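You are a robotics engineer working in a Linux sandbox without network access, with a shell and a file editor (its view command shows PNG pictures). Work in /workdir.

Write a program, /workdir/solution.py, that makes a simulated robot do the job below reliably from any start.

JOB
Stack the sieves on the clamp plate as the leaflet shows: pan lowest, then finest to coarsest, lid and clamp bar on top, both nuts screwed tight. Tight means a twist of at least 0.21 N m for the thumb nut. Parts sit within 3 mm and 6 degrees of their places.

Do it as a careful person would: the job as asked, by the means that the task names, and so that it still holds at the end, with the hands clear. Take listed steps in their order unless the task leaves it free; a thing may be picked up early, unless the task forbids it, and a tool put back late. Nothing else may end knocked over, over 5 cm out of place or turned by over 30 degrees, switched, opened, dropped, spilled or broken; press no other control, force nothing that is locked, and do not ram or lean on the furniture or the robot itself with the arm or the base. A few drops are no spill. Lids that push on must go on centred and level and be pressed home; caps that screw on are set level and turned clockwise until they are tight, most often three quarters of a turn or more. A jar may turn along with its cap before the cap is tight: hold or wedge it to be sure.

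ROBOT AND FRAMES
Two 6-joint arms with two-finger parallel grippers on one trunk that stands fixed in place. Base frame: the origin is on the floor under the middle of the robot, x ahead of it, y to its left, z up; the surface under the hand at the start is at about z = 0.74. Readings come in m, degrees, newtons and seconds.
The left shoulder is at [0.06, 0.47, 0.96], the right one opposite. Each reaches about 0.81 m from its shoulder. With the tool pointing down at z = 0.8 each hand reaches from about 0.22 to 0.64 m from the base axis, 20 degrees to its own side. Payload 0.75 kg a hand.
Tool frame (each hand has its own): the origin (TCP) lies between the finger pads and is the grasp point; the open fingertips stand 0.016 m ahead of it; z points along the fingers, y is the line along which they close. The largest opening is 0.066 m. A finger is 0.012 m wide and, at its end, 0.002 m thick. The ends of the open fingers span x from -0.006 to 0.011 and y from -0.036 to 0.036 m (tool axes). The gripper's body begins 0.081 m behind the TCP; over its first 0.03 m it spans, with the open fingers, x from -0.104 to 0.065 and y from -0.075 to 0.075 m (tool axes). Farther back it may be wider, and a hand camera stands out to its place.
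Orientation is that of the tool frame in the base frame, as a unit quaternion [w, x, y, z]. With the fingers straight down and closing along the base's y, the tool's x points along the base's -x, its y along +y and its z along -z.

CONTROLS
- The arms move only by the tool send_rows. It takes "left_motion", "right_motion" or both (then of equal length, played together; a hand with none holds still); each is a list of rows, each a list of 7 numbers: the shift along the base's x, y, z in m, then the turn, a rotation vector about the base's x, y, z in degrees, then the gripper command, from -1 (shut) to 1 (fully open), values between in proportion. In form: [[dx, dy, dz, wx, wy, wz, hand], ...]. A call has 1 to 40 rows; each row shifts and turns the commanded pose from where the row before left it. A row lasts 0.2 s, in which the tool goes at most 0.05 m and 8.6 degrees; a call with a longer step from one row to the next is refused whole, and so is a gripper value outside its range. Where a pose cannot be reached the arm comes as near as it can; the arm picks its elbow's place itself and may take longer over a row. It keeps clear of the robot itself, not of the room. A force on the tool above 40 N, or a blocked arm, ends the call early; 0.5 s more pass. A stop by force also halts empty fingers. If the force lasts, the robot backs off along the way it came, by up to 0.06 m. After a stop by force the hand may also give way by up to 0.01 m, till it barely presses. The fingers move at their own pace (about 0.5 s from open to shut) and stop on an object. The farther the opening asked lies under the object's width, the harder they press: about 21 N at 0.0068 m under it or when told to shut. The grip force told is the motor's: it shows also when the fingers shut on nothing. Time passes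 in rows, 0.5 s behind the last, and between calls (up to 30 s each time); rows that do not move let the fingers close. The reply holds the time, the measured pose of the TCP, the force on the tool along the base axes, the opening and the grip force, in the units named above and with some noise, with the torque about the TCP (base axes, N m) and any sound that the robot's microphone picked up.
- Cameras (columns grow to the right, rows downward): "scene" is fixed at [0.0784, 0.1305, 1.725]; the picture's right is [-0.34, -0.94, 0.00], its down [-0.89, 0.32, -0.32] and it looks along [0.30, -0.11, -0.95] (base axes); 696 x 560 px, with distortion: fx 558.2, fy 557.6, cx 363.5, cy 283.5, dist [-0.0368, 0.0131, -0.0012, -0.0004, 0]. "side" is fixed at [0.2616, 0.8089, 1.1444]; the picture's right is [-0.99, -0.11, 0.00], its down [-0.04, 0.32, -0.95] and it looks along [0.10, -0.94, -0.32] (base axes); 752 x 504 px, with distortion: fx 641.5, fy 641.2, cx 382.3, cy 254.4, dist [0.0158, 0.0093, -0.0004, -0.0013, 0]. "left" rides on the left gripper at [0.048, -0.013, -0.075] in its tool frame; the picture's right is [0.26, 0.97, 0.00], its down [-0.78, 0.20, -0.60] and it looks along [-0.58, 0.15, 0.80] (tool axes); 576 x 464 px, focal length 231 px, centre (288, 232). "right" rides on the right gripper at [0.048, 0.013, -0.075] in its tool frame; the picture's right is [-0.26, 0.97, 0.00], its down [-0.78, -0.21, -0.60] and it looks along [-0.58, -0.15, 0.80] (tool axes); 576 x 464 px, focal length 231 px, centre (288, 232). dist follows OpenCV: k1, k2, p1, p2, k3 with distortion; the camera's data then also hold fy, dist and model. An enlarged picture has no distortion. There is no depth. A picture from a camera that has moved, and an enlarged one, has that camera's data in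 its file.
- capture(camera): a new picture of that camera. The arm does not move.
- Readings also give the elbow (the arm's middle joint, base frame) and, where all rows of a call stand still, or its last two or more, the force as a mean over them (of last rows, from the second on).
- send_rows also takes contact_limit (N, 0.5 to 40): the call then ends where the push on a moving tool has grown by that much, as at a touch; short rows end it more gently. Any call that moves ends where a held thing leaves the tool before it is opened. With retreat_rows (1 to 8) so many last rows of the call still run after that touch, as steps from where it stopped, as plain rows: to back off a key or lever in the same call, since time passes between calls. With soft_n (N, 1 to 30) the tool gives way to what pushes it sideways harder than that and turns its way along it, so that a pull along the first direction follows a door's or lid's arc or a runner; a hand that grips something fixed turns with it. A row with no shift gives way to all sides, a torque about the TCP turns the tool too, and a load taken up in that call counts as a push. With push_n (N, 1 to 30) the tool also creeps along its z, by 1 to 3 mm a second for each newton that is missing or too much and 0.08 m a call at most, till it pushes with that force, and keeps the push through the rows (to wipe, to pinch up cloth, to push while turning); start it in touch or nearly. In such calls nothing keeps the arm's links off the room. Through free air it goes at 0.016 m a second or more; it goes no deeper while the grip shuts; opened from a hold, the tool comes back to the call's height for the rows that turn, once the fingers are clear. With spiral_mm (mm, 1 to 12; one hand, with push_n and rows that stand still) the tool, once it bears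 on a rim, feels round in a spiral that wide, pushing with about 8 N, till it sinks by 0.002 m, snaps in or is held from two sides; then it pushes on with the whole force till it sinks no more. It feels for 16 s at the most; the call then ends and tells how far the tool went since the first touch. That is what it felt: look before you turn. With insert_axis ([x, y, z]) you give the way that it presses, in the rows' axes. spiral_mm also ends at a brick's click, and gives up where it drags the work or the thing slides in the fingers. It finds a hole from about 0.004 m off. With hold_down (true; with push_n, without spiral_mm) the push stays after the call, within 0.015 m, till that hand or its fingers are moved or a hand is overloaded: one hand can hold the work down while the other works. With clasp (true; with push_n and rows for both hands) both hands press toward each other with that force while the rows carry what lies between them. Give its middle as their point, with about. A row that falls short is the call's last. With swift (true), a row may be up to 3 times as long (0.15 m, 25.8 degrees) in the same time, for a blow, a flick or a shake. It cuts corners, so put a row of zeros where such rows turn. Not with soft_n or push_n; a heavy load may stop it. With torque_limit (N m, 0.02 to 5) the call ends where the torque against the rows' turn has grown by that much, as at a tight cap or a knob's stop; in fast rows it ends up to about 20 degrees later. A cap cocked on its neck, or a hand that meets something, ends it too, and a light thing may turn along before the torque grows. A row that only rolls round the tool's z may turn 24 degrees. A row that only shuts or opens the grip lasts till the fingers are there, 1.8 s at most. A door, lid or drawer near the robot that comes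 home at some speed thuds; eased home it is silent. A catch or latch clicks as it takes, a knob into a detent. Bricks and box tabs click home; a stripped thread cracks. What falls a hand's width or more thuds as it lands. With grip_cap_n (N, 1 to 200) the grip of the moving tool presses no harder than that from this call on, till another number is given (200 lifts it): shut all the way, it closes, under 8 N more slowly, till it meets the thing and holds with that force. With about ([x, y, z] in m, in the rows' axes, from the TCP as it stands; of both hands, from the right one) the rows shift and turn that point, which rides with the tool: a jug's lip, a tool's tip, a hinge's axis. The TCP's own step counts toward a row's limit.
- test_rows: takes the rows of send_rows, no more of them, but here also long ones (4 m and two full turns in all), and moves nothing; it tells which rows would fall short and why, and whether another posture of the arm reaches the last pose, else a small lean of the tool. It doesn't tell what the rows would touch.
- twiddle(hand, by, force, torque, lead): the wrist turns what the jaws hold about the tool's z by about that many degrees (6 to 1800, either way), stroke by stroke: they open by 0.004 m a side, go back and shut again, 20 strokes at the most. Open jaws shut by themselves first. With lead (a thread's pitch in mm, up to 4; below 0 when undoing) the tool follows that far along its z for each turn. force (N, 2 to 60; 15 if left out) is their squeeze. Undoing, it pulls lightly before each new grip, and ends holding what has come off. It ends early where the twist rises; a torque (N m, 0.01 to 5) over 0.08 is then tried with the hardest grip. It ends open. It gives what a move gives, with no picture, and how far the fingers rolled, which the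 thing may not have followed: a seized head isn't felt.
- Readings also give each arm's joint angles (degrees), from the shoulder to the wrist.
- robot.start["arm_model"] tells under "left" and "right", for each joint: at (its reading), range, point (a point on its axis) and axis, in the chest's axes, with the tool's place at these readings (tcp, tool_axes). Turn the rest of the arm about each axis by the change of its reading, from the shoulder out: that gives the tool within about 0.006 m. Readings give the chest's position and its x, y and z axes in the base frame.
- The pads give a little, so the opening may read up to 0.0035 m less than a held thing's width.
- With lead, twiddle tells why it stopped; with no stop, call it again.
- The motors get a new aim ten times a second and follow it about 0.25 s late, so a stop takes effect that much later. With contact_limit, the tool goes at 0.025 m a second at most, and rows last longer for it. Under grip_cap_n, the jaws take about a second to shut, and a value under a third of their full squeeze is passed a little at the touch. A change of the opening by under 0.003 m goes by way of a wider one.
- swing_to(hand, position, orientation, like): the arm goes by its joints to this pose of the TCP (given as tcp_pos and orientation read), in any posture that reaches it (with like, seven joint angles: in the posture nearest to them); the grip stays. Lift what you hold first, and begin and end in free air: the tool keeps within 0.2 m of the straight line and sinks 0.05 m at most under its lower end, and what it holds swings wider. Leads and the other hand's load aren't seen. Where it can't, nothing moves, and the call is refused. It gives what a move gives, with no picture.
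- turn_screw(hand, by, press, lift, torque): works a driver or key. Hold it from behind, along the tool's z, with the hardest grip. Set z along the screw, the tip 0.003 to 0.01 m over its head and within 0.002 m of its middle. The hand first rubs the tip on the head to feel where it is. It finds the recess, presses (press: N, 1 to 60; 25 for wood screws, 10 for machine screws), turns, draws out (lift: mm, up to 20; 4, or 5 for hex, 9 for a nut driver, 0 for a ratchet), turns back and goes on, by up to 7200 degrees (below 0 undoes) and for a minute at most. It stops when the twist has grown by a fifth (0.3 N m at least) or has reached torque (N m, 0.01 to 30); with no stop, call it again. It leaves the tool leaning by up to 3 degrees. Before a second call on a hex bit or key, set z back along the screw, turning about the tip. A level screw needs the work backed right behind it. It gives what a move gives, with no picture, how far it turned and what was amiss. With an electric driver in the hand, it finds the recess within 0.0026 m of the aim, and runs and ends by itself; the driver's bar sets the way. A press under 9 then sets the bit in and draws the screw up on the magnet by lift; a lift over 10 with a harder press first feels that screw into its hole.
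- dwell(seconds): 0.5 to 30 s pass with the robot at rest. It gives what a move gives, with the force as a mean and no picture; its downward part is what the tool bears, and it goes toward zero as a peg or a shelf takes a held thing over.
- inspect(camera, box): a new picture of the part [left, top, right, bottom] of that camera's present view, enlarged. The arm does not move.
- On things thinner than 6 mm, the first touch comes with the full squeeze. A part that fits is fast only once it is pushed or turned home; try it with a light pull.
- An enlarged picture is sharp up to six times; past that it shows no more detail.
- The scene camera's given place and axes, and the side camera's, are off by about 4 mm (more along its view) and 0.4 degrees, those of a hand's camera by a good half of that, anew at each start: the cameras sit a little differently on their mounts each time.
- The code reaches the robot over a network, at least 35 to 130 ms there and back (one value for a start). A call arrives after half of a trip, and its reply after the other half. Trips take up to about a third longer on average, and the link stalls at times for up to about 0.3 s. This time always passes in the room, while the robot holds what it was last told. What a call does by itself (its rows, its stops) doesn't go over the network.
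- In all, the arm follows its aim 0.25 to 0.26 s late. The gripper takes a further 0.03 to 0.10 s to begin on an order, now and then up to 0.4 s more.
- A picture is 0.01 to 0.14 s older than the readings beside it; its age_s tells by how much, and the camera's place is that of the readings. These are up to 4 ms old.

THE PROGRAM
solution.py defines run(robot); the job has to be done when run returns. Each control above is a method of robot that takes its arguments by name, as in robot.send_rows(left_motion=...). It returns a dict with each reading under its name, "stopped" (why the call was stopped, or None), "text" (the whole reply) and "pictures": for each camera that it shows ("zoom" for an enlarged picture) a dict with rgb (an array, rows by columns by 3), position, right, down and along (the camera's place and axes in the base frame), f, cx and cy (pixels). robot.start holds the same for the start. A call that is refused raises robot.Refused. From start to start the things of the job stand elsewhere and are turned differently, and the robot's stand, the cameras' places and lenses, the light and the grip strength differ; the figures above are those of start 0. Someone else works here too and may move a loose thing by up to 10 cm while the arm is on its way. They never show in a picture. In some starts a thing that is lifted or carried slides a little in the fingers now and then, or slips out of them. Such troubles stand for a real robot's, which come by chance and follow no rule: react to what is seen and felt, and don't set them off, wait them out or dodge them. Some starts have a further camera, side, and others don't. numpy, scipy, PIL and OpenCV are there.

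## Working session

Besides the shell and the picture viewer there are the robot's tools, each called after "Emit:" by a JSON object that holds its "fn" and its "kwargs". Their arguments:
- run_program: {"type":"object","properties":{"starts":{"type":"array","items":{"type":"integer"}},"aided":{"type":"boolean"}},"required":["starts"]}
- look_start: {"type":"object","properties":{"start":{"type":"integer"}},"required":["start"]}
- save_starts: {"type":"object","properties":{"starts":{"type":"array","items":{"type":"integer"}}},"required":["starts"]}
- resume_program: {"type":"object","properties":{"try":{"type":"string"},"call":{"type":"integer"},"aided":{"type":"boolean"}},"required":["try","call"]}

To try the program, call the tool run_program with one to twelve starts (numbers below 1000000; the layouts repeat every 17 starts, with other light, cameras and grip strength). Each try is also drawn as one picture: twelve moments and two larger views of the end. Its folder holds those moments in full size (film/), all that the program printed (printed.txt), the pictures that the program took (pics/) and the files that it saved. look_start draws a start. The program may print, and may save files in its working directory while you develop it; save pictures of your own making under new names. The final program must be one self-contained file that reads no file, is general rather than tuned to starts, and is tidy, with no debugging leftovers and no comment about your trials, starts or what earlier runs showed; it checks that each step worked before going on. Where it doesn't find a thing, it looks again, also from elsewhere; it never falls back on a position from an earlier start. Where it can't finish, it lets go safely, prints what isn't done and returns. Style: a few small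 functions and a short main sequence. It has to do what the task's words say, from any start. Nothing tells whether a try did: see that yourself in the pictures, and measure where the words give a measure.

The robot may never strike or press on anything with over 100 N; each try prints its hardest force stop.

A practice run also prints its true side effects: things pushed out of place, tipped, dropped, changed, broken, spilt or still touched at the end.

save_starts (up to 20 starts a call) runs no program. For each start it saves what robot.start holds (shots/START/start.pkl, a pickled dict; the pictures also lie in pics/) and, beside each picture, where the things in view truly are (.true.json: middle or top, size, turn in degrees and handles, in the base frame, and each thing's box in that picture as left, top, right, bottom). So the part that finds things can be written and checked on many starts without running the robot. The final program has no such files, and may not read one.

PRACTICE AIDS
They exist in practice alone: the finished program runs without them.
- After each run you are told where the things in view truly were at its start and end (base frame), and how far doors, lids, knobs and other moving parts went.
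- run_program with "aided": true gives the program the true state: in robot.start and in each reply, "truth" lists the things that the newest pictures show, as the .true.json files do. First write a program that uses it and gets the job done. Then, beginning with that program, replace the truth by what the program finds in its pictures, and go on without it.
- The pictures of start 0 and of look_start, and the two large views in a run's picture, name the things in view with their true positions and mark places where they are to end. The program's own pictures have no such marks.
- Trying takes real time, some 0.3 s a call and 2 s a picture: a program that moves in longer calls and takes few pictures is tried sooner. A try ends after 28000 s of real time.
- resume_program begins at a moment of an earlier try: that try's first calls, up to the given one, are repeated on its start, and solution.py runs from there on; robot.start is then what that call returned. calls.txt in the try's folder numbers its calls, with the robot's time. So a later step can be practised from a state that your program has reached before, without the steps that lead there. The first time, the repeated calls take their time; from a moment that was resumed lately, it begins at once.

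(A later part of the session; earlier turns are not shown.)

```bash
cd /workdir; ls; ls src; wc -l src/*; cat build.sh; ls runs/044_start167
```

```text
a1.py
a10.py
a11.py
a12.py
a13.py
a14.py
a15.py
a2.py
a3.py
a3h.py
a4.py
a5.py
a6.py
a7.py
a8.py
a9.py
b1.py
b2.py
b3.py
b4.py
b5.py
b6.py
build.sh
bundle.py
c1.py
c2.py
c3.py
d1.py
d2.py
d3.py
d4.py
d5.py
d6.py
dbg.py
drop.py
dump.py
dv.py
ed.py
fin.py
fin2.py
lg.sh
mont.py
nuts.sh
off.py
partial.py
picks.py
pics
runs
s1.py
s2.py
s3.py
s4.py
s5.py
s6.py
seaterr.py
sh.sh
shots
solution.py
src
src_v1
src_v2
src_v3
src_v4
st.py
st.sh
start0
t1.py
t2.py
t3.py
t4.py
t5.py
t6.py
t7.py
t8.py
t9.py
v
a_geom.py
b_shapes.py
c_vision.py
d_arm.py
e_bench.py
f_survey.py
g_plan.py
h_handle.py
i_nuts.py
j_main.py
kin0.py
   94 src/a_geom.py
  135 src/b_shapes.py
  181 src/c_vision.py
  204 src/d_arm.py
   59 src/e_bench.py
  166 src/f_survey.py
  148 src/g_plan.py
  255 src/h_handle.py
  106 src/i_nuts.py
   70 src/j_main.py
   46 src/kin0.py
 1464 total
#!/bin/bash
# build.sh [extra files]: join the sources into solution.py
cd /workdir; python3 - "$@" <<'P'
import glob,sys
fs=sorted(glob.glob('src/[a-y]_*.py'))+sys.argv[1:]
open('solution.py','w').write('\n\n'.join(open(f).read().rstrip('\n')+'\n' for f in fs))
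compile(open('solution.py').read(),'solution.py','exec')
P
calls.txt
d001.jpg
d002.jpg
d003.jpg
d004.jpg
d005.jpg
d006.jpg
d007.jpg
d008.jpg
d009.jpg
d010.jpg
d011.jpg
d012.jpg
d013.jpg
d014.jpg
d015.jpg
d016.jpg
d017.jpg
d018.jpg
d019.jpg
d020.jpg
d021.jpg
d022.jpg
d023.jpg
d024.jpg
d025.jpg
d026.jpg
d027.jpg
d028.jpg
d029.jpg
d030.jpg
d031.jpg
d032.jpg
d033.jpg
d034.jpg
d035.jpg
d036.jpg
d037.jpg
d038.jpg
d039.jpg
d040.jpg
d041.jpg
d042.jpg
d043.jpg
d044.jpg
d045.jpg
d046.jpg
d047.jpg
d048.jpg
d049.jpg
d050.jpg
d051.jpg
d052.jpg
d053.jpg
d054.jpg
d055.jpg
d056.jpg
d057.jpg
d058.jpg
d059.jpg
d060.jpg
d061.jpg
d062.jpg
d063.jpg
d064.jpg
d065.jpg
d066.jpg
d067.jpg
d068.jpg
d069.jpg
d070.jpg
d071.jpg
d072.jpg
d073.jpg
d074.jpg
d075.jpg
d076.jpg
d077.jpg
d078.jpg
d079.jpg
d080.jpg
d081.jpg
d082.jpg
d083.jpg
d084.jpg
d085.jpg
d086.jpg
d087.jpg
d088.jpg
d089.jpg
d090.jpg
d091.jpg
d092.jpg
d093.jpg
d094.jpg
d095.jpg
d096.jpg
d097.jpg
d098.jpg
d099.jpg
d100.jpg
d101.jpg
d102.jpg
d103.jpg
d104.jpg
d105.jpg
d106.jpg
d107.jpg
d108.jpg
d109.jpg
d110.jpg
d111.jpg
d112.jpg
d113.jpg
d114.jpg
d115.jpg
d116.jpg
d117.jpg
d118.jpg
d119.jpg
d120.jpg
d121.jpg
d122.jpg
d123.jpg
d124.jpg
d125.jpg
d126.jpg
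d127.jpg
d128.jpg
d129.jpg
d130.jpg
d131.jpg
d132.jpg
d133.jpg
d134.jpg
d135.jpg
d136.jpg
d137.jpg
d138.jpg
d139.jpg
d140.jpg
d141.jpg
d142.jpg
d143.jpg
d144.jpg
d145.jpg
d146.jpg
d147.jpg
d148.jpg
d149.jpg
d150.jpg
d151.jpg
d152.jpg
d153.jpg
d154.jpg
d155.jpg
d156.jpg
d157.jpg
d158.jpg
d159.jpg
d160.jpg
d161.jpg
d162.jpg
d163.jpg
d164.jpg
d165.jpg
d166.jpg
d167.jpg
d168.jpg
end_scene.jpg
end_side.jpg
film
film.png
log.txt
pics
printed.txt
solution.py
state0.pkl
state187.pkl
state64.pkl
trace.txt
```

```bash
cd /workdir; cat src/a_geom.py src/b_shapes.py src/c_vision.py
```

```text
"""Stacks pan, sieves, lid and clamp bar on the clamp plate and screws both thumb nuts tight.

The scene camera finds the parts. The hand cameras fit edge models of the parts, the plate and
the fingers, which tells where the hands and what they hold truly are. Poses are 4x4 matrices.
"""
import contextlib
import itertools
from dataclasses import dataclass, field

import cv2
import numpy as np
from numpy.linalg import inv, norm
from scipy.optimize import linear_sum_assignment
from scipy.spatial.transform import Rotation

MM, DEG = 0.001, np.pi / 180
UP = np.array([0.0, 0.0, 1.0])


class Trouble(Exception):
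    """A step didn't work."""


def best(options):
    """The option whose first entry, its merit, is the highest."""
    return max(options, key=lambda option: option[0])


# ---------------------------------------------------------------- poses

def pose(R=np.eye(3), p=(0, 0, 0)):
    T = np.eye(4)
    T[:3, :3], T[:3, 3] = R, p
    return T


def shift(x=0.0, y=0.0, z=0.0):
    return pose(p=(x, y, z))


def turn(axis, angle):
    i, j = {"x": (1, 2), "y": (2, 0), "z": (0, 1)}[axis]
    T = np.tile(np.eye(4), np.shape(angle) + (1, 1))
    T[..., i, i] = T[..., j, j] = np.cos(angle)
    T[..., j, i], T[..., i, j] = np.sin(angle), -np.sin(angle)
    return T


def apply(T, points):
    return np.asarray(points) @ T[:3, :3].T + T[:3, 3]


def moved(T, step):
    """T shifted by step[:3] and turned about its own origin by step[3:], in the outer axes."""
    return pose(Rotation.from_rotvec(step[3:]).as_matrix() @ T[:3, :3], T[:3, 3] + step[:3])


def step_to(A, B):
    return np.r_[B[:3, 3] - A[:3, 3], Rotation.from_matrix(B[:3, :3] @ A[:3, :3].T).as_rotvec()]


def lever(arm):
    """Turns a small step of a body about one point into its step about that point plus arm."""
    J = np.eye(6)
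    J[:3, 3:] = np.cross(np.eye(3), arm).T
    return J


def spread(place, angle):
    """Covariance of a step, from standard deviations in millimetres and degrees."""
    return np.diag(np.r_[np.ones(3) * place * MM, np.ones(3) * angle * DEG] ** 2)


def tilt(T):
    return np.arccos(np.clip(T[2, 2], -1, 1))


def bearing(v):
    return np.arctan2(v[1], v[0])


def level(T, z):
    return shift(*T[:2, 3], z) @ turn("z", bearing(T[:, 0]))


def line(A, B, pace=1.0):
    """Poses, one a row, on the straight way from A to B."""
    step = step_to(A, B)
    count = int(max(norm(step[:3]) / 0.02, norm(step[3:]) / (5 * DEG)) / pace) + 1
    share = np.linspace(0, 1, count + 1)[1:, None]
    path = np.tile(A, (count, 1, 1))
    path[:, :3, :3] = Rotation.from_rotvec(share * step[3:]).as_matrix() @ A[:3, :3]
    path[:, :3, 3] += share * step[:3]
    return path
# ---------------------------------------------------------------- shapes

RIM, WALL, SIEVE_HEIGHT, SKIRT = 0.038, 0.0025, 0.032, 0.006
BOARD_HEIGHT, PLATE_HEIGHT, LID_HEIGHT, BAR_HEIGHT = 0.010, 0.018, 0.008, 0.008
ROD_Y, ROD_TOP, NUT_RADIUS, NUT_HEIGHT, PITCH = 0.054, 0.185, 0.015, 0.017, 0.00125
TABLE_TOP, BOARD_HALF = 0.74, np.array([0.145, 0.31])


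@dataclass(eq=False)
class Shape:
    """A thing's looks and bulk. Its origin is the middle of its underside; of plate and board, of their top.

    circles: (y, z, radius); sides of upright cylinders: (y, low, high, radius); lines: point
    pairs; solids: (x, y, low, high, half length or radius, half width or None).
    """
    circles: list
    sides: list
    lines: list
    solids: list
    hollow: bool = False


def rectangle(x, z, half_x, half_y):
    corners = [(x + a * half_x, b * half_y, z) for a, b in ((-1, -1), (1, -1), (1, 1), (-1, 1))]
    return [(corners[i - 1], corners[i]) for i in range(4)]


WALL_EDGES = [(0, 0.0316, 0.0378), (0, 0.0314, 0.0352), (0, 0.007, 0.0352), (0, 0.0064, 0.033)]
PAN = Shape(WALL_EDGES + [(0, SKIRT, 0.0378)], [(0, SKIRT, 0.031, RIM)], [],
            [(0, 0, SKIRT, SIEVE_HEIGHT, 0.0378, None)], hollow=True)
SIEVE = Shape(WALL_EDGES + [(0, 0.0285, RIM), (0, 0.0102, RIM)], PAN.sides, [], PAN.solids, hollow=True)
LID = Shape([(0, LID_HEIGHT, RIM), (0, 0.011, 0.009), (0, 0.026, 0.009), (0, 0.028, 0.00725)], [(0, 0.011, 0.026, 0.009)],
            [], [(0, 0, 0.005, LID_HEIGHT, RIM, None), (0, 0, LID_HEIGHT, 0.0262, 0.009, None)])
NUT = Shape([(0, NUT_HEIGHT, 0.0144), (0, NUT_HEIGHT, 0.00435), (0, 0.005, 0.0146)],
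            [(0, 0.006, 0.016, NUT_RADIUS)], [], [(0, 0, 0.005, NUT_HEIGHT, 0.0144, None)])
BAR = Shape([(y, BAR_HEIGHT, r) for y, r in ((-ROD_Y, 0.0047), (0, 0.0117), (ROD_Y, 0.0047))], [],
            rectangle(0, BAR_HEIGHT, 0.0178, 0.0678) + rectangle(0, 0, 0.0178, 0.0678)
            + [((x, y, 0), (x, y, BAR_HEIGHT)) for x in (-0.0178, 0.0178) for y in (-0.0678, 0.0678)],
            [(0, 0, 0, BAR_HEIGHT, 0.0178, 0.0678)])
STAND = Shape([(0, 0.007, 0.042), (0, 0, 0.042)]
              + [(y, ROD_TOP, 0.0027) for y in (-ROD_Y, ROD_Y)],
              [(y, 0.008, ROD_TOP - 0.002, 0.0038) for y in (-ROD_Y, ROD_Y)],
              rectangle(0, -0.001, 0.0496, 0.0746) + rectangle(0, 0.001 - PLATE_HEIGHT, 0.0496, 0.0746),
              [(0, 0, -PLATE_HEIGHT, -0.001, 0.0496, 0.0746), (0, 0, -0.001, 0.007, 0.042, None)]
              + [(0, y, 0, ROD_TOP, 0.0038, None) for y in (-ROD_Y, ROD_Y)])
BOARD = Shape([], [], rectangle(0, 0, *BOARD_HALF),
              [(0, 0, -0.1, 0, *BOARD_HALF), (0.3, 0, -0.1, -BOARD_HEIGHT, 0.7, 1.0)])
BAR_RESTS = Shape([], [], [], [(-0.095, y, 0, 0.009, 0.022, 0.004) for y in (-0.031, 0.031)])
BAR_HOME = shift(-0.095, 0, 0.009)
LEAFLET = Shape([], [], [], [(x + 0.1, 0, -0.1, z, 0.1, 0.33) for x, z in ((0.165, 0.05), (0.2, 0.12), (0.24, 0.26))])
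TRUNK = Shape([], [], [], [(0, 0, -0.5, -0.125, 0.19, 0.7)])


def outline(shape, eye, f, gap=5.0):
    """Points about gap pixels apart on the edges seen from eye, their tangents and edge numbers."""
    pieces = []
    for y, z, r in shape.circles:
        count = int(np.clip(2 * np.pi * r * f / norm(eye - (0, y, z)) / gap, 8, 90))
        a = np.arange(count) * 2 * np.pi / count
        pieces.append((np.c_[r * np.cos(a), y + r * np.sin(a), z + 0 * a], np.c_[-np.sin(a), np.cos(a), 0 * a]))
    lines = []
    for (y, low, high, r), side in itertools.product(shape.sides, (-1, 1)):
        toward = eye[:2] - (0, y)
        a = bearing(toward) + side * np.arccos(r / max(norm(toward), r))
        lines.append([(r * np.cos(a), y + r * np.sin(a), z) for z in (low, high)[::side]])
    for a, b in np.reshape(lines + shape.lines, (-1, 2, 3)):
        angle = norm((a - eye) / norm(a - eye) - (b - eye) / norm(b - eye))
        count = int(min(angle * f / gap, 40))
        pieces.append((a + np.outer(np.arange(count) + 0.5, b - a) / max(count, 1),
                       np.tile((b - a) / norm(b - a), (count, 1))))
    numbers = np.concatenate([np.full(len(p), i) for i, (p, _) in enumerate(pieces)])
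    return np.vstack([p for p, _ in pieces]), np.vstack([t for _, t in pieces]), numbers


def hidden(points, eye, shape, T, grow=-0.0003):
    """Which points the thing at T hides from eye."""
    start = apply(inv(T), points)
    ray = apply(inv(T), eye) - start + 1e-12
    result = np.zeros(len(points), bool)
    for x, y, low, high, a, b in shape.solids:
        p = start - (x, y, (low + high) / 2)
        half = np.array([a, b or a, (high - low) / 2]) + grow
        ends = np.sort([(-half - p) / ray, (half - p) / ray], axis=0)
        if b is None:
            rr, pr, pp = (ray[:, :2] ** 2).sum(1), (p * ray)[:, :2].sum(1), (p[:, :2] ** 2).sum(1)
            root = np.sqrt(np.maximum(pr ** 2 - rr * (pp - half[0] ** 2), 0))
            ends[:, :, 0] = ends[:, :, 1] = (-pr - root) / rr, (-pr + root) / rr
        cut = np.maximum(ends[0].max(1), 0) < np.minimum(ends[1].min(1), 1)
        if shape.hollow:
            cut &= (ends[0].max(1) > 0) | (ends[1, :, 0] < ends[1, :, 2])
        result |= cut
    return result


def distance(points, things):
    """Each point's distance from the nearest of the things, below zero inside."""
    nearest = np.full(points.shape[:-1], 1.0)
    for shape, T in things:
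        local = apply(inv(T), points)
        for x, y, low, high, a, b in shape.solids:
            p = np.abs(local - (x, y, (low + high) / 2))
            sideways = [np.hypot(p[..., 0], p[..., 1]) - a] if b is None else [p[..., 0] - a, p[..., 1] - b]
            d = np.array(sideways + [p[..., 2] - (high - low) / 2])
            nearest = np.minimum(nearest, norm(np.maximum(d, 0), axis=0) + np.minimum(d.max(0), 0))
    return nearest


def hull(shape):
    """Points on the outer edges of a thing."""
    _, _, _, high, a, b = shape.solids[0]
    if b is None:
        ring = [(a * np.cos(t), a * np.sin(t)) for t in np.arange(20) * np.pi / 10]
    else:
        ring = list(itertools.product((-a, 0, a), np.linspace(-b, b, 11)))
    return np.array([(x, y, z) for x, y in ring for z in (0, high)])


# In the tool's frame: the middle of the fingertips; in millimetres, one shut finger's two long edges,
# its corners with some room to spare, and balls (x, y, z, radius) that fill the finger and the hand.
TIPS = np.array([0.0025, 0.0, 0.015])
FINGER_EDGES = [(7.9, 2.5, 17.7), (17.2, 22.1, -27.8), (-2.3, 0.2, 16.2), (-25.5, 6.6, -48.2)]
FINGER_CORNERS = ([(9, -1, 18), (-4, -1, 18), (9, 3.5, 18), (19, 24, -28), (19, 3, -28), (-29, 5, -50)],
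                  [(x, y, z) for x, z in ((18, -34), (24, -38), (26, -45), (19, -70), (-28, -50)) for y in (5, 26)])
FINGER_BALLS = [(0, 2, 13.5, 3), (5.5, 2, 13.5, 3), (-3, 4.5, 5, 4), (6.5, 4.5, 5, 4), (-6, 8, -8, 6), (7, 8, -8, 6),
                (-9, 12, -24, 9), (8, 12, -24, 9), (-15, 16, -45, 12), (14, 16, -45, 12), (0, 18, -68, 20)]
HAND_BALLS = ([(x, y, -94, 18) for x in (-10, 16) for y in range(-63, 64, 21)]
              + [(0, 0, z, 38) for z in (-122, -148, -174, -200)] + [(-80, 0, -110, 36), (-45, 0, -125, 22)])


def both_fingers(points, width):
    one = np.array(points) * MM
    one[:, 1] += width / 2
    other = one.copy()
    other[:, 1] *= -1
    return np.array([one, other])
# ---------------------------------------------------------------- fitting shapes to pictures

class View:
    """A picture, prepared for finding edges. T is the camera's pose."""

    def __init__(self, picture):
        self.f, self.centre = picture["f"], np.array([picture["cx"], picture["cy"]]) - 0.5
        axes = np.c_[picture["right"], picture["down"], picture["along"]]
        self.T = pose(Rotation.from_matrix(axes).as_matrix(), picture["position"])
        self.rgb = np.ascontiguousarray(picture["rgb"])
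        if picture.get("dist") is not None:
            (cx, cy), f = self.centre, self.f
            given, wanted = (np.array([[f, 0, cx], [0, fy, cy], [0, 0, 1]]) for fy in (picture["fy"], f))
            self.rgb = cv2.undistort(self.rgb, given, np.array(picture["dist"], float), None, wanted)
        self.size = np.array(self.rgb.shape[1::-1])
        self.blocked = np.zeros(self.rgb.shape[:2], np.uint8)
        tone = cv2.GaussianBlur(self.rgb.astype(np.float32), (0, 0), 0.6)
        light = cv2.GaussianBlur(tone.mean(2), (0, 0), 6)[..., None] + 30
        self.slope = [cv2.Scharr(tone, -1, *d, scale=1 / 32) / light for d in ((1, 0), (0, 1))]
        self.maps = {}

    def pixels(self, points):
        """Where points given in the camera's frame show."""
        return points[..., :2] / np.maximum(points[..., 2:], 1e-3) * self.f + self.centre

    def ray(self, pixel):
        return np.r_[(pixel - self.centre) / self.f, 1]

    def box(self, point, radius):
        """The part of the picture, of the picture's own shape, that holds a ball about this point."""
        point = apply(inv(self.T), point)
        half = self.size / 2 * np.clip(2 * radius * self.f / point[2] / self.size[1], 1 / 6, 1)
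        middle = np.clip(self.pixels(point), half, self.size - half)
        return np.r_[middle - half, middle + half].round().astype(int).tolist()

    def shows(self, points, margin=3):
        px = self.pixels(points)
        inside = (points[:, 2] > 0.015) & (px > margin).all(1) & (px < self.size - 1 - margin).all(1)
        u, v = np.clip(px, 0, self.size - 1).astype(int).T
        return inside & (self.blocked[v, u] == 0)

    def strength(self, gx, gy, nx, ny):
        """Contrast across an edge with this normal, less the contrast along it."""
        across, along = norm(gx * nx + gy * ny, axis=-1), norm(gx * ny - gy * nx, axis=-1)
        return np.maximum(across - 1.2 * along, 0)

    def edge_map(self, reach):
        """For 12 directions, how good an edge lies within about reach pixels of each pixel."""
        if not self.maps:
            raw = np.array([self.strength(*self.slope, float(np.cos(a)), float(np.sin(a)))
                            for a in np.arange(12) * np.pi / 12])
            self.maps[0] = raw ** 2 / (raw ** 2 + 0.06 ** 2)
        if reach not in self.maps:
            disc = cv2.getStructuringElement(cv2.MORPH_ELLIPSE, (reach | 1, reach | 1))
            self.maps[reach] = np.array([cv2.GaussianBlur(cv2.dilate(m, disc), (0, 0), 0.6 * reach)
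                                         for m in self.maps[0] * (self.blocked == 0)])
        return self.maps[reach]


class Edges:
    """The visible edge points of some things, given in a frame whose pose in the camera is T."""

    def __init__(self, view, T, things, screens=(), margin=3, gap=5.0):
        eye, found = inv(T)[:3, 3], []
        for i, (shape, place) in enumerate(things):
            points, tangents, numbers = outline(shape, apply(inv(place), eye), view.f, gap)
            found.append(np.c_[apply(place, points), tangents @ place[:3, :3].T, numbers + 100 * i])
        found = np.vstack(found)
        found = found[view.shows(apply(T, found[:, :3]), margin)]
        for group, grow in ((things, -0.0003), (screens, 0.001)):
            for shape, place in group:
                found = found[~hidden(found[:, :3], eye, shape, place, grow)]
        self.view, self.points, self.tangents, self.numbers = view, found[:, :3], found[:, 3:6], found[:, 6].astype(int)

    def project(self, T):
        """Pixels, unit normals, and the pixels' change with a step about the camera's origin."""
        c = apply(T, self.points)
        px = self.view.pixels(c)
        along = self.view.pixels(c + 1e-4 * self.tangents @ T[:3, :3].T) - px
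        normal = np.c_[along[:, 1], -along[:, 0]] / (norm(along, axis=1, keepdims=True) + 1e-12)
        J = np.zeros((len(c), 2, 3))
        J[:, 0, 0] = J[:, 1, 1] = 1
        J[:, :, 2] = -c[:, :2] / c[:, 2:]
        J *= self.view.f / c[:, 2, None, None]
        return px, normal, np.concatenate([J, np.cross(c[:, None], J)], axis=2)

    def match(self, T, reach):
        """Each point's distance to the picture's nearest good edge, that edge's worth, and Jacobian."""
        px, normal, J = self.project(T)
        steps = np.arange(-2 * reach - 1, 2 * reach + 1.1, 0.5)
        grid = (px[:, None] + steps[:, None] * normal[:, None]).astype(np.float32)
        slopes = [cv2.remap(g, grid, None, cv2.INTER_CUBIC) for g in self.view.slope]
        s = self.view.strength(*slopes, normal[:, 0, None, None], normal[:, 1, None, None])
        left, mid, right = s[:, :-2], s[:, 1:-1], s[:, 2:]
        worth = mid ** 2 / (mid ** 2 + 0.04 ** 2) * (mid >= left) * (mid > right)
        offset = steps[1:-1] + 0.25 * np.clip((right - left) / np.maximum(2 * mid - left - right, 1e-6), -1, 1)
        nearest = np.arange(len(px)), (worth * mid ** 0.3 * np.exp(-0.5 * (offset / reach) ** 2)).argmax(1)
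        return offset[nearest], worth[nearest], np.einsum("ni,nij->nj", normal, J)


@dataclass
class Fit:
    """A fitted pose in the camera, the share found of so many edge points, and what the picture alone says."""
    T: np.ndarray
    score: float = 0.0
    count: int = 0
    info: np.ndarray = None
    pull: np.ndarray = None
    merit: float = -np.inf


def nudged(T, step):
    return moved(T, lever(T[:3, 3]) @ step)


def rough_poses(view, T, cov, things, screens):
    """The most promising poses around T, by random search on ever sharper edge maps."""
    edges = Edges(view, T, things, screens, gap=8.0)
    if len(edges.points) < 8:
        return [T]
    px, normal, J = (a[::len(a) // 300 + 1] for a in edges.project(T))
    bins = np.round(np.arctan2(normal[:, 1], normal[:, 0]) * 12 / np.pi).astype(int) % 12
    root = np.linalg.cholesky(cov)
    J = (J @ root).reshape(-1, 6).astype(np.float32)
    gains, axes = np.linalg.eigh(J.T @ J / len(px))
    gains, rng = np.sqrt(np.maximum(gains, 1e-9)), np.random.default_rng(0)
    tries = np.vstack([np.zeros(6), 1.2 * rng.standard_normal((int(np.clip(gains[-1] * 200, 300, 4000)), 6))])
    for reach in [r for r in (8, 5, 3) if r < gains[-1]] + [2, 1, 1]:
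        u, v = np.clip(px + 0.5 + (tries @ J.T).reshape(len(tries), -1, 2), 0, view.size - 1).astype(int).T
        merit = view.edge_map(reach)[bins[:, None], v, u].mean(0) - 0.003 * (tries ** 2).sum(1)
        tries, kept = tries[np.argsort(-merit)], []
        while len(tries) and len(kept) < 12:
            kept.append(tries[0])
            tries = tries[norm((tries - tries[0]) @ axes * gains, axis=1) > max(reach, 2)]
        jitter = rng.standard_normal((len(kept), 120, 6)) * np.minimum(0.45 * reach / gains, 0.6) @ axes.T
        tries = np.vstack([kept, (np.array(kept)[:, None] + jitter).reshape(-1, 6)])
    return [T] + [nudged(T, root @ k) for k in kept[:4]]


def refine(view, T, guess, cov, things, screens):
    """Robust least squares on the edges, from T, drawn toward guess as far as cov says."""
    for reach in (2.5, 1.5, 1.0):
        edges = Edges(view, T, things, screens)
        if len(edges.points) < 8:
            return Fit(guess)
        _, curve, count = np.unique(edges.numbers, return_inverse=True, return_counts=True)
        for _ in range(3):
            offset, worth, J = edges.match(T, reach)
            weight = worth / (1 + (offset / reach) ** 2) ** 2 / (0.3 + 0.04 * count[curve])
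            info, pull, away = J.T * weight @ J, J.T @ (weight * offset), lever(-guess[:3, 3]) @ step_to(guess, T)
            step = np.linalg.solve(info + inv(cov), pull - inv(cov) @ away)
            T = nudged(T, step)
    score = np.mean(worth * np.exp(-0.5 * offset ** 2))
    return Fit(T, score, len(worth), info, pull - info @ step, score - 0.003 * away @ inv(cov) @ away)


def fit(view, guess, cov, things, screens=()):
    """Fits things, rigid together, near guess. cov is that of a step about the camera's origin."""
    starts = rough_poses(view, guess, cov, things, screens)
    return max((refine(view, T, guess, cov, things, screens) for T in starts), key=lambda f: f.merit)


def into_camera(camera, point):
    """Turns a step about point, in the outer axes, into one about the camera, in its axes."""
    return np.kron(np.eye(2), camera[:3, :3].T) @ lever(camera[:3, 3] - point)


def locate(view, shape, T, doubt, screens=()):
    """Fits a thing near T, as near as doubt says in millimetres and degrees. Gives its score and pose."""
    sizes, screens = spread(*doubt), [(screen, inv(T) @ place) for screen, place in screens]
    sizes[5, 5] *= 1 if shape.lines else 1e-4
    J = into_camera(view.T, apply(T, hull(shape).mean(0))) @ np.kron(np.eye(2), T[:3, :3])
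    found = fit(view, inv(view.T) @ T, J @ sizes @ J.T, [(shape, np.eye(4))], screens)
    show(view, found.T, [(shape, np.eye(4))], screens, f"locate {found.score:.2f} n{found.count} {mmdeg(step_to(T, view.T @ found.T))}{versus(shape, view.T @ found.T)}")  #DBG
    return found.score * min(found.count / 40, 1), view.T @ found.T


def photograph(robot, camera, box=None):
    """What a camera shows, or that part of it enlarged."""
    reply = robot.inspect(camera=camera, box=box) if box else robot.capture(camera=camera)
    return View(reply["pictures"]["zoom" if box else camera])
```

```bash
cd /workdir; cat src/d_arm.py src/e_bench.py src/f_survey.py
```

```text
# ---------------------------------------------------------------- the arms

UPPER_ARM, FOREARM, HAND, KINK = 0.30585, 0.3, 0.19974, 0.19595
WIDEST = 0.066
# The joint ranges that are used: clear of the stops, of a straight elbow and of a straight wrist.
LOWEST, HIGHEST = np.array([[-120, -70, 36, -130, 12, -150], [120, 66, 168, 130, 120, 150]]) * DEG
STEADY_ELBOW = 62 * DEG  # With the elbow straighter than this, small moves get erratic.
# How far the joints' zeros, the shoulder's pose and the hand's pose may be from what the readings assume.
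ERROR_SIZES = np.r_[[2.2 * DEG] * 6, [7 * MM] * 3, [0.5 * DEG] * 3, [0.8 * MM] * 3, [0.2 * DEG] * 3]
SAG = spread(0.35, 0.08)
BIAS_LIMIT = np.r_[[0.025] * 3, [4 * DEG] * 3]


def links(q):
    """The frames of an arm's six links from its shoulder; the last one is the tool's."""
    a, b, c, d, e, f = np.moveaxis(q, -1, 0)
    steps = (turn("z", a), turn("y", b + KINK - np.pi / 2), shift(UPPER_ARM) @ turn("y", c - KINK),
             shift(FOREARM) @ turn("x", d), turn("y", e), turn("x", f) @ shift(HAND) @ turn("y", np.pi / 2))
    return list(itertools.accumulate(steps, np.matmul))


def solve(T):
    """The joint angles for tool poses from the shoulder; the elbow is straight where they are too far."""
    wrist = T[..., :3, 3] - HAND * T[..., :3, 2]
    far = norm(wrist, axis=-1)
    bend = np.arccos(np.clip((far ** 2 - UPPER_ARM ** 2 - FOREARM ** 2) / (2 * UPPER_ARM * FOREARM), -1, 1))
    rise = np.arcsin(wrist[..., 2] / far) + np.arctan2(FOREARM * np.sin(bend), UPPER_ARM + FOREARM * np.cos(bend))
    waist = np.arctan2(wrist[..., 1], wrist[..., 0])
    W = turn("y", rise - bend) @ turn("z", -waist) @ T @ turn("y", -np.pi / 2)
    return np.stack([waist, np.pi / 2 - rise - KINK, bend + KINK, np.arctan2(W[..., 1, 0], -W[..., 2, 0]),
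                     np.arccos(np.clip(W[..., 0, 0], -1, 1)), np.arctan2(W[..., 0, 1], W[..., 0, 2])], axis=-1)


def jacobian(q):
    frames = links(q)
    return np.array([lever(frames[-1][:3, 3] - F[:3, 3])[:, 3:] @ F[:3, axis]
                     for F, axis in zip(frames, (2, 1, 1, 0, 1, 2))]).T


def friction(q):
    """About how far each joint trails its command."""
    reach = norm(links(q)[-1][:2, 3])
    return np.array([0.15, max(1.85 * reach - 0.2, 0.4), 0.36, 0.15, 0.15, 0.08]) * DEG


def hand_at(point, heading, lean):
    """The tool with its fingertips at point, pointing down and, by lean, toward heading."""
    return pose(p=point) @ turn("z", heading) @ turn("y", np.pi - lean) @ pose(p=-TIPS)


class Arm:
    """An arm that is moved by true poses: it learns how its readings err and how its joints trail."""

    def __init__(self, robot, name):
        self.robot, self.name, self.side = robot, name, 1 if name == "left" else -1
        start = robot.start
        self.shoulder = pose(p=np.add(start["chest position"], start["arm_model"][name]["point"][1]))
        self.errors, self.error_cov, self.sightings = np.zeros(18), np.diag(ERROR_SIZES ** 2), []
        self.sag, self.bias = np.zeros(6), np.zeros(6)
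        self.opening, self.part, self.hold = WIDEST, None, None
        self.parking = hand_at(self.shoulder[:3, 3] + (0.2, 0.06 * self.side, 0.07), 0, 0)
        self.note(start)
        self.command, self.target = links(self.q)[-1], self.q
        self.lens = View(start["pictures"][name])
        self.mount = self.given_mount = inv(self.shoulder @ self.command) @ self.lens.T

    def note(self, reply):
        R = Rotation.from_quat(np.roll(reply[self.name + "_orientation"], -1)).as_matrix()
        self.q = solve(inv(self.shoulder) @ pose(R, reply[self.name + "_tcp_pos"]))
        self.width, self.reply = reply[self.name + "_width"], reply

    def ends(self):
        return moved(self.shoulder, self.errors[6:12]), moved(np.eye(4), self.errors[12:] + self.sag)

    def tool(self, q=None):
        """The tool's true pose at these readings, or now."""
        base, tip = self.ends()
        return base @ links((self.q if q is None else q) + self.errors[:6])[-1] @ tip

    def joints(self, T):
        """The readings at which the tool truly is at T."""
        base, tip = self.ends()
        return solve(inv(base) @ T @ inv(tip)) - self.errors[:6]

    def leeway(self, T):
        """How far the joints are from the ends of their ranges at these poses."""
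        q = self.joints(T)
        return np.minimum(np.minimum(q, q + self.errors[:6]) - LOWEST, HIGHEST - q).min(-1)

    def clearance(self, T, things, width, loaded=False):
        """The gap between the things and the hand at each pose; loaded: with what it holds."""
        camera = np.array([55, -15 * self.side, -85, 14])
        balls = np.vstack([*both_fingers(FINGER_BALLS, width), np.vstack([HAND_BALLS, camera]) * MM])
        if loaded and self.part:
            balls = np.vstack([balls, apply(self.hold, hull(self.part.shape)) @ np.eye(3, 4)])
        points = balls[:, :3] @ np.swapaxes(T[..., :3, :3], -1, -2) + T[..., None, :3, 3]
        return (distance(points, things) - balls[:, 3]).min(-1)

    def error_effect(self, q):
        """How the errors move the hand's camera, as a step in its own frame."""
        T = self.tool(q)
        J = np.hstack([jacobian(q + self.errors[:6]), lever(T[:3, 3] - self.shoulder[:3, 3]),
                       np.kron(np.eye(2), T[:3, :3])])
        return into_camera(T @ self.mount, T[:3, 3]) @ J

    def learn(self, found):
        """Takes in a fit of the fixed things. What the errors don't explain is kept as the present sag."""
        self.sag, noise = np.zeros(6), inv(found.info + inv(spread(50, 20)))
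        self.sightings.append((self.q, found.T, noise))
        for _ in range(3):
            info, pull = np.diag(ERROR_SIZES ** -2.0), -self.errors / ERROR_SIZES ** 2
            for q, T, noise in self.sightings:
                J, miss = self.error_effect(q), step_to(np.eye(4), inv(T @ self.tool(q) @ self.mount))
                weight = inv(noise + J[:, 12:] @ SAG @ J[:, 12:].T)
                trust = 1 / (1 + miss @ weight @ miss / 30) if len(self.sightings) > 6 else 1
                info, pull = info + trust * J.T @ weight @ J, pull + trust * J.T @ weight @ miss
            self.error_cov = inv(info)
            self.errors = self.errors + self.error_cov @ pull
        self.sag = SAG @ J[:, 12:].T @ weight @ miss

    def picture(self, box=None):
        """What the hand's camera shows, or that part of it, with the fingers blocked out."""
        view = photograph(self.robot, self.name, box)
        self.q = solve(inv(self.shoulder) @ view.T @ inv(self.given_mount))
        view.T = self.tool() @ self.mount
        for piece in FINGER_CORNERS:
            for corners in view.pixels(apply(inv(self.mount), both_fingers(piece, self.width))):
                cv2.fillConvexPoly(view.blocked, cv2.convexHull(corners.astype(np.int32)), 1)
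        return view

    def close_up(self, shape, T):
        """A picture of a part at T; that of a nut is enlarged."""
        self.lens.T = self.tool() @ self.mount
        return self.picture(self.lens.box(apply(T, (0, 0, 0.01)), 0.03) if shape is NUT else None)

    def send(self, commands, **options):
        """Sends commanded poses as rows, more of them where a step is too long."""
        rows = []
        for T in commands:
            step, self.command = step_to(self.command, T), T
            count = int(max(norm(step[:3]) / 0.048, norm(step[3:]) / (8.4 * DEG))) + 1
            rows += [np.r_[step[:3] / count, step[3:] / count / DEG, 2 * self.opening / WIDEST - 1].tolist()] * count
        for first in range(0, len(rows), 40):
            self.note(self.robot.send_rows(**{self.name + "_motion": rows[first:first + 40]}, **options))
            if self.reply["stopped"] or "out of reach" in self.reply["text"]:
                self.halt(self.reply["stopped"] or f"the {self.name} arm fell short")

    def halt(self, why):
        """After a stop or a row that fell short, the robot goes on from where the tool is."""
        log("HALT", why, self.reply[self.name + "_joint angles"], self.reply[self.name + "_contact_force"])  #DBG
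        self.command, self.target, self.bias = links(self.q)[-1], self.q, np.r_[3 * MM * UP, 0, 0, 0]
        raise Trouble(why)

    def follow(self, path, free=True, **options):
        """Goes along true poses. A joint is led by its friction while it moves, and then left to stick.

        Moves through free air teach the rest of the arm's lag.
        """
        targets, start = self.joints(np.asarray(path)), np.r_[self.q[:3], self.target[3:]]
        aims, last, sense, self.target = [], start, np.zeros(6), targets[-1]
        for q in targets:
            going = np.abs(q - last) > 0.035 * DEG
            sense, last = np.where(going, np.sign(q - last), sense), np.where(going, q, last)
            aims.append(q + sense * friction(q))
        far = np.abs(targets[-1] - start).max()
        aims += aims[-1:] * (3 if far > 8 * DEG else 1) + [targets[-1]]
        self.send([moved(T, self.bias) for T in links(np.array(aims))[-1]], **options)
        miss = step_to(links(self.q)[-1], links(targets[-1])[-1])
        trace(self, start, targets[-1])  #DBG
        if norm(miss[:3]) > 0.025 or norm(miss[3:]) > 8 * DEG:
            self.halt(f"the {self.name} arm fell short")
        if free:
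            gain = np.clip(max(far / (8 * DEG), norm(miss[:3]) / 0.008), 0.25, 0.9)
            self.bias = np.clip(self.bias + gain * miss, -BIAS_LIMIT, BIAS_LIMIT)

    def move(self, T, pace=0.5, **options):
        self.follow(line(self.tool(), T, pace), **options)

    def nudge(self, point, spot, **options):
        """Brings a point of the tool to a spot close by. The wrist's joints keep their aim."""
        T = self.tool()
        J = lever(T[:3, :3] @ point) @ jacobian(self.q)
        q = np.r_[self.q[:3] + np.linalg.solve(J[:3, :3], spot - apply(T, point)), self.target[3:]]
        self.follow([self.tool(q)], **options)

    def trim(self, T, within, point=TIPS):
        """From close by, moves on until that point of the tool is where it would be at T."""
        bias = self.bias
        for _ in range(8):
            off = apply(self.tool(), point) - apply(T, point)
            if norm(off[:2]) < within and abs(off[2]) < within + 0.6 * MM:
                break
            if norm((self.bias - bias)[:3]) > 0.012:
                self.bias = bias
                raise Trouble(f"something is in the {self.name} hand's way")
            self.nudge(point, apply(T, point))

    def settle(self, T, within, point=TIPS):
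        self.move(T)
        self.trim(T, within, point)

    def grip(self, opening, force=200):
        self.opening = opening
        self.send([self.command] * 2, grip_cap_n=force)
# ---------------------------------------------------------------- the bench

# The sieves from the lowest up, with the hue of the band that the leaflet shows on each, and its spread.
BAND_HUES = {"finest sieve": (224, 18), "fine sieve": (138, 25), "medium sieve": (47, 14),
             "coarse sieve": (21, 11), "coarsest sieve": (356, 14)}
NUT_ENTRY, NUT_SEAT = 0.0034, 0.174


@dataclass(eq=False)
class Part:
    """A loose part: its seat on the stand, how deep it sinks into that, and its pose, if that is known."""
    name: str
    shape: Shape
    seat: np.ndarray
    depth: float
    T: np.ndarray = None
    placed: bool = False
    gap: float = 0.0  # How far a nut on its rod still is above the bar, going by its turns.
    slips: list = field(default_factory=list)  # The hands that have lost it.


def kit():
    """The parts in the order in which they go on."""
    stack = [("pan", PAN), *((name, SIEVE) for name in BAND_HUES), ("lid", LID)]
    return ([Part(*part, shift(z=0.001 + i * (SIEVE_HEIGHT - SKIRT)), SKIRT) for i, part in enumerate(stack)]
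            + [Part("clamp bar", BAR, shift(z=NUT_SEAT - BAR_HEIGHT), ROD_TOP - NUT_SEAT + BAR_HEIGHT)]
            + [Part(name, NUT, shift(0, y, ROD_TOP - NUT_ENTRY), NUT_ENTRY)
               for name, y in (("left nut", ROD_Y), ("right nut", -ROD_Y))])


class Bench:
    """What is known of the room: the board, the stand (the plate with its rods) and the parts."""

    def __init__(self, robot):
        self.robot, self.arms, self.parts = robot, [Arm(robot, "left"), Arm(robot, "right")], kit()
        self.trunk, self.board, self.stand, self.camera_error = pose(p=robot.start["chest position"]), None, None, 0

    def picture(self, box=None):
        view = photograph(self.robot, "scene", box)
        view.T[2, 3] += self.camera_error
        return view

    def built(self):
        return self.things(*(part for part in self.parts if not part.placed))

    def things(self, *but):
        return [(STAND, self.stand)] + [(p.shape, p.T) for p in self.parts if p.T is not None and p not in but]

    def obstacles(self, *but):
        return [(TRUNK, self.trunk)] + [(shape, self.board) for shape in (BOARD, BAR_RESTS, LEAFLET)] + self.things(*but)

    def move_stand(self, T):
        """Takes note if the stand, with all that is on it, has clearly moved to T."""
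        T = level(T, self.stand[2, 3])
        log("stand moved", norm(apply(T - self.stand, hull(STAND)), axis=1).max() / MM)  #DBG
        if norm(apply(T - self.stand, hull(STAND)), axis=1).max() > 2 * MM:
            self.stand = T
            for part in self.parts:
                part.T = level(T @ part.seat, part.T[2, 3]) if part.placed else part.T
# ---------------------------------------------------------------- finding things with the scene camera

def overhead(view):
    """What the camera would show of the table if it looked straight down, at 2 mm a pixel."""
    x, y, z = view.T[:3, 3]
    f, cx, cy = np.array([z - TABLE_TOP, 0.7 - y, 0.8 - x]) / 0.002
    axes = np.array([[0, -1, 0], [-1, 0, 0], [0, 0, -1]])
    u, v = np.meshgrid(np.arange(700) + 0.5 - cx, np.arange(330) + 0.5 - cy)
    source = view.pixels(np.dstack([u, v, f + 0 * u]) @ axes @ view.T[:3, :3]).astype(np.float32)
    rgb = cv2.remap(view.rgb, source, None, cv2.INTER_CUBIC, borderMode=cv2.BORDER_REPLICATE)
    return View(dict(zip(("right", "down", "along"), axes), rgb=rgb, position=(x, y, z), f=f, cx=cx, cy=cy))


def sweep(plan, shape, z, yaws=(0,)):
    """Level poses at height z, the best first, at which the overhead picture has the edges of a shape's top."""
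    top, eye = shape.solids[0][3], plan.T[:3, 3]
    scores = []
    for yaw in yaws:
        T = inv(plan.T) @ shift(*eye[:2], z) @ turn("z", yaw)
        edges = Edges(plan, T, [(shape, np.eye(4))], margin=-np.inf, gap=3.0)
        px, normal, _ = (a[np.abs(edges.points[:, 2] - top) < 1.5 * MM] for a in edges.project(T))
        bins = np.round(np.arctan2(normal[:, 1], normal[:, 0]) * 12 / np.pi).astype(int) % 12
        offsets = np.round(plan.centre - px).astype(int)
        scores.append(sum(np.roll(plan.edge_map(2)[i], by, (1, 0)) for i, by in zip(bins, offsets)) / len(bins))
    peaks = np.max(scores, 0)
    while peaks.max() > 0.12:
        v, u = np.unravel_index(peaks.argmax(), peaks.shape)
        spot = apply(plan.T, plan.ray((u, v)) * (eye[2] - z - top))
        yield shift(*spot[:2], z) @ turn("z", yaws[np.argmax([score[v, u] for score in scores])])
        cv2.circle(peaks, (int(u), int(v)), int(shape.solids[0][4] / 0.0013), 0, -1)


def usual_postures(bench, shape, spot):
    """Heights over the board and tilts: level on the board, the table or the bar's rests, or over the board's edge."""
    spot = apply(inv(bench.board), spot)[:2]
    if shape is BAR and norm(spot - BAR_HOME[:2, 3]) < 0.03:
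        return [(BAR_HOME[2, 3], 0, 0)]
    out = bench.board[:3, :2] @ (spot - np.clip(spot, 0.015 - BOARD_HALF, BOARD_HALF - 0.015))
    tilts = [0] if not 0 < norm(out) < 0.06 else [0, 16, 32, 47] if shape is NUT else [0, 13]
    return [(-BOARD_HEIGHT * min(norm(out) / 0.035, 1), angle * DEG, bearing(out)) for angle in tilts]


def fallen_postures(shape):
    """Heights and tilts of a part that has fallen and lies or leans on another."""
    return [(0.02, 0, 0)] + [(0.7 * shape.solids[0][4] * np.sin(angle * DEG), angle * DEG, way * DEG)
                             for angle, apart in ((15, 60), (30, 36), (45, 30)) for way in range(0, 360, apart)]


def fit_posture(bench, view, shape, top, postures):
    """The best fit of a shape, in one of these postures, with its top on the ray through that of this pose."""
    height, ray, fits = shape.solids[0][3], (top - view.T)[:3, 3], []
    doubt = ((4, 4, 1.5), (1, 1, 5)) if len(postures) == 1 else (4, 5)
    for ground, angle, way in postures:
        along = ray / ray[2] * (bench.board[2, 3] + ground + height - top[2, 3])
        T = moved(top, np.r_[along, angle * turn("z", way)[:3, 1]]) @ shift(z=-height)
        fits.append(locate(view, shape, T, doubt, bench.built()))
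    return best(fits)


def band_colours(view, T):
    """How well the wall of a hollow part at T suits each sieve's coloured band, and the plain pan."""
    angle, z = (a.ravel() for a in np.meshgrid(np.arange(0, 360, 3) * DEG, np.linspace(0.013, 0.026, 6)))
    outward = np.c_[np.cos(angle), np.sin(angle), 0 * z]
    T = inv(view.T) @ T
    points = apply(T, RIM * outward + np.outer(z, UP))
    facing = (points * (outward @ T[:3, :3].T)).sum(1) < -0.05 * norm(points, axis=1)
    u, v = view.pixels(points[facing & view.shows(points)]).round().astype(int).T
    if len(u) < 20:
        return {}
    sample = view.rgb[::4, ::4].reshape(-1, 3) + 1.0
    white = np.median(sample / sample.mean(1, keepdims=True), 0)
    hue, saturation, _ = cv2.cvtColor(np.float32([view.rgb[v, u] / white]), cv2.COLOR_RGB2HSV)[0].T
    shares = {name: np.mean((saturation > 0.35) & (abs((hue - middle + 180) % 360 - 180) < width))
              for name, (middle, width) in BAND_HUES.items()}
    log("band", len(u), np.round(list(shares.values()), 2), np.median((hue[saturation > 0.35] + 60) % 360 - 60) if (saturation > 0.35).any() else None)  #DBG
    return {"pan": 0.2 - max(shares.values()), **shares}


def recognise(bench, view, shapes, top, fallen):
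    """The first of the shapes that fits with its top on the ray through that of this pose, and where."""
    for shape in shapes:
        score, T = fit_posture(bench, view, shape, top, usual_postures(bench, shape, top[:3, 3]))
        if fallen:
            odd_score, odd = fit_posture(bench, view, shape, top, fallen_postures(shape))
            score, T = best([(score, T), (odd_score - 0.08, odd)])
        if score > 0.48:
            return [(shape, T, band_colours(view, T) if shape.hollow else {})]
    return []


def match(parts, sightings):
    """Gives the parts the places seen, by shape, by colour and by where they last were."""
    worth = np.zeros((len(parts), len(sightings)))
    for (i, part), (j, (shape, T, colours)) in itertools.product(enumerate(parts), enumerate(sightings)):
        if shape is part.shape or shape.hollow and part.shape.hollow:
            stayed = part.T is not None and norm((part.T - T)[:3, 3]) < 0.02
            worth[i, j] = 0.1 + 0.15 * stayed + colours.get(part.name, 0) - 0.3 * max(colours.values(), default=0)
    for i, j in zip(*linear_sum_assignment(np.maximum(worth, 0), maximize=True)):
        if worth[i, j] > 0:
            parts[i].T = sightings[j][1]


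def spot_parts(bench, take, parts):
    """Looks for these parts with a camera; take gives its picture, or a box of it enlarged."""
    view, sightings = take(), []
    plan = overhead(view)
    known = [(LEAFLET, bench.board)] + bench.things(*parts)
    for shapes, yaws in (((SIEVE, PAN, LID), [0]), ((BAR,), np.arange(0, 180, 5) * DEG), ((NUT,), [0])):
        wanted = [part for part in parts if part.shape in shapes]
        kinds = [shape for shape in shapes if any(part.shape is shape for part in wanted)]
        missing, spare, fallen = len(wanted), 3, any(part.slips for part in wanted)
        for T in sweep(plan, shapes[0], bench.board[2, 3], yaws):
            if not missing or not spare:
                break
            taken = distance(T[:3, 3] + 0.007 * UP, known + [seen[:2] for seen in sightings]) < 0.012
            if not taken and view.shows(apply(inv(view.T), [T[:3, 3]]))[0]:
                top = T @ shift(z=shapes[0].solids[0][3])
                seen = recognise(bench, take(view.box(top[:3, 3], 0.08)), kinds, top, fallen)
                sightings, missing, spare = sightings + seen, missing - len(seen), spare - (not seen)
    match(parts, sightings)
    log("spotted", [(part.name, part.T is not None and part.T[:3, 3].round(3).tolist()) for part in parts])  #DBG


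def stand_guesses(plan, z, last):
    """Where the stand may be. Once it is known, and partly hidden by the stack: there, or near there."""
    if last is None:
        return sweep(plan, STAND, z, np.arange(-88, 90, 4) * DEG)
    others = sweep(plan, STAND, z, bearing(last[:, 0]) + np.arange(-32, 33, 4) * DEG)
    return itertools.chain([last], (T for T in others if norm((T - last)[:3, 3]) < 0.13))


def find_stand(bench):
    """Finds plate and board. The plate's known height also tells how high the scene camera truly is."""
    view, z = bench.picture(), TABLE_TOP + BOARD_HEIGHT + PLATE_HEIGHT
    plan, doubt = overhead(view), ((5, 5, 8 if bench.stand is None else 0.1), (0.4, 0.4, 3))
    for T in itertools.islice(stand_guesses(plan, z, bench.stand), 6):
        load = [(shape, T @ inv(bench.stand) @ place) for shape, place in bench.built()[1:]]
        score, T = locate(bench.picture(view.box(apply(T, (0, 0, 0.06)), 0.14)), STAND, T, doubt, load)
        if score > 0.45:
            break
    else:
        if bench.stand is None:
            raise Trouble("the scene camera doesn't show the clamp plate")
        return  # The hands' cameras check its place before anything is put on it.
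    if bench.board is None:
        boards = sweep(plan, BOARD, T[2, 3] - PLATE_HEIGHT, np.arange(-15, 16) * DEG)
        bench.board = level(next((B for B in boards if norm((B - T)[:2, 3]) < 0.14), T), z - PLATE_HEIGHT)
        bench.camera_error, bench.stand = z - T[2, 3], level(T, z)
    bench.move_stand(T)


def spot_started_nut(bench, nut):
    """Looks whether a nut that was turned onto its rod, and then lost from sight, is still there."""
    T = bench.stand @ shift(0, nut.seat[1, 3], NUT_SEAT + nut.gap)
    score, _ = locate(bench.picture(bench.picture().box(T[:3, 3], 0.06)), NUT, T, (3, 2))
    if score > 0.48:
        nut.T, nut.placed = T, True


def survey(bench):
    """With the arms out of the way, looks where the stand and the loose parts are."""
    find_stand(bench)
    for part in bench.parts:
        if part.gap and not part.placed:
            spot_started_nut(bench, part)
    spot_parts(bench, bench.picture, [part for part in bench.parts if not part.placed])
```

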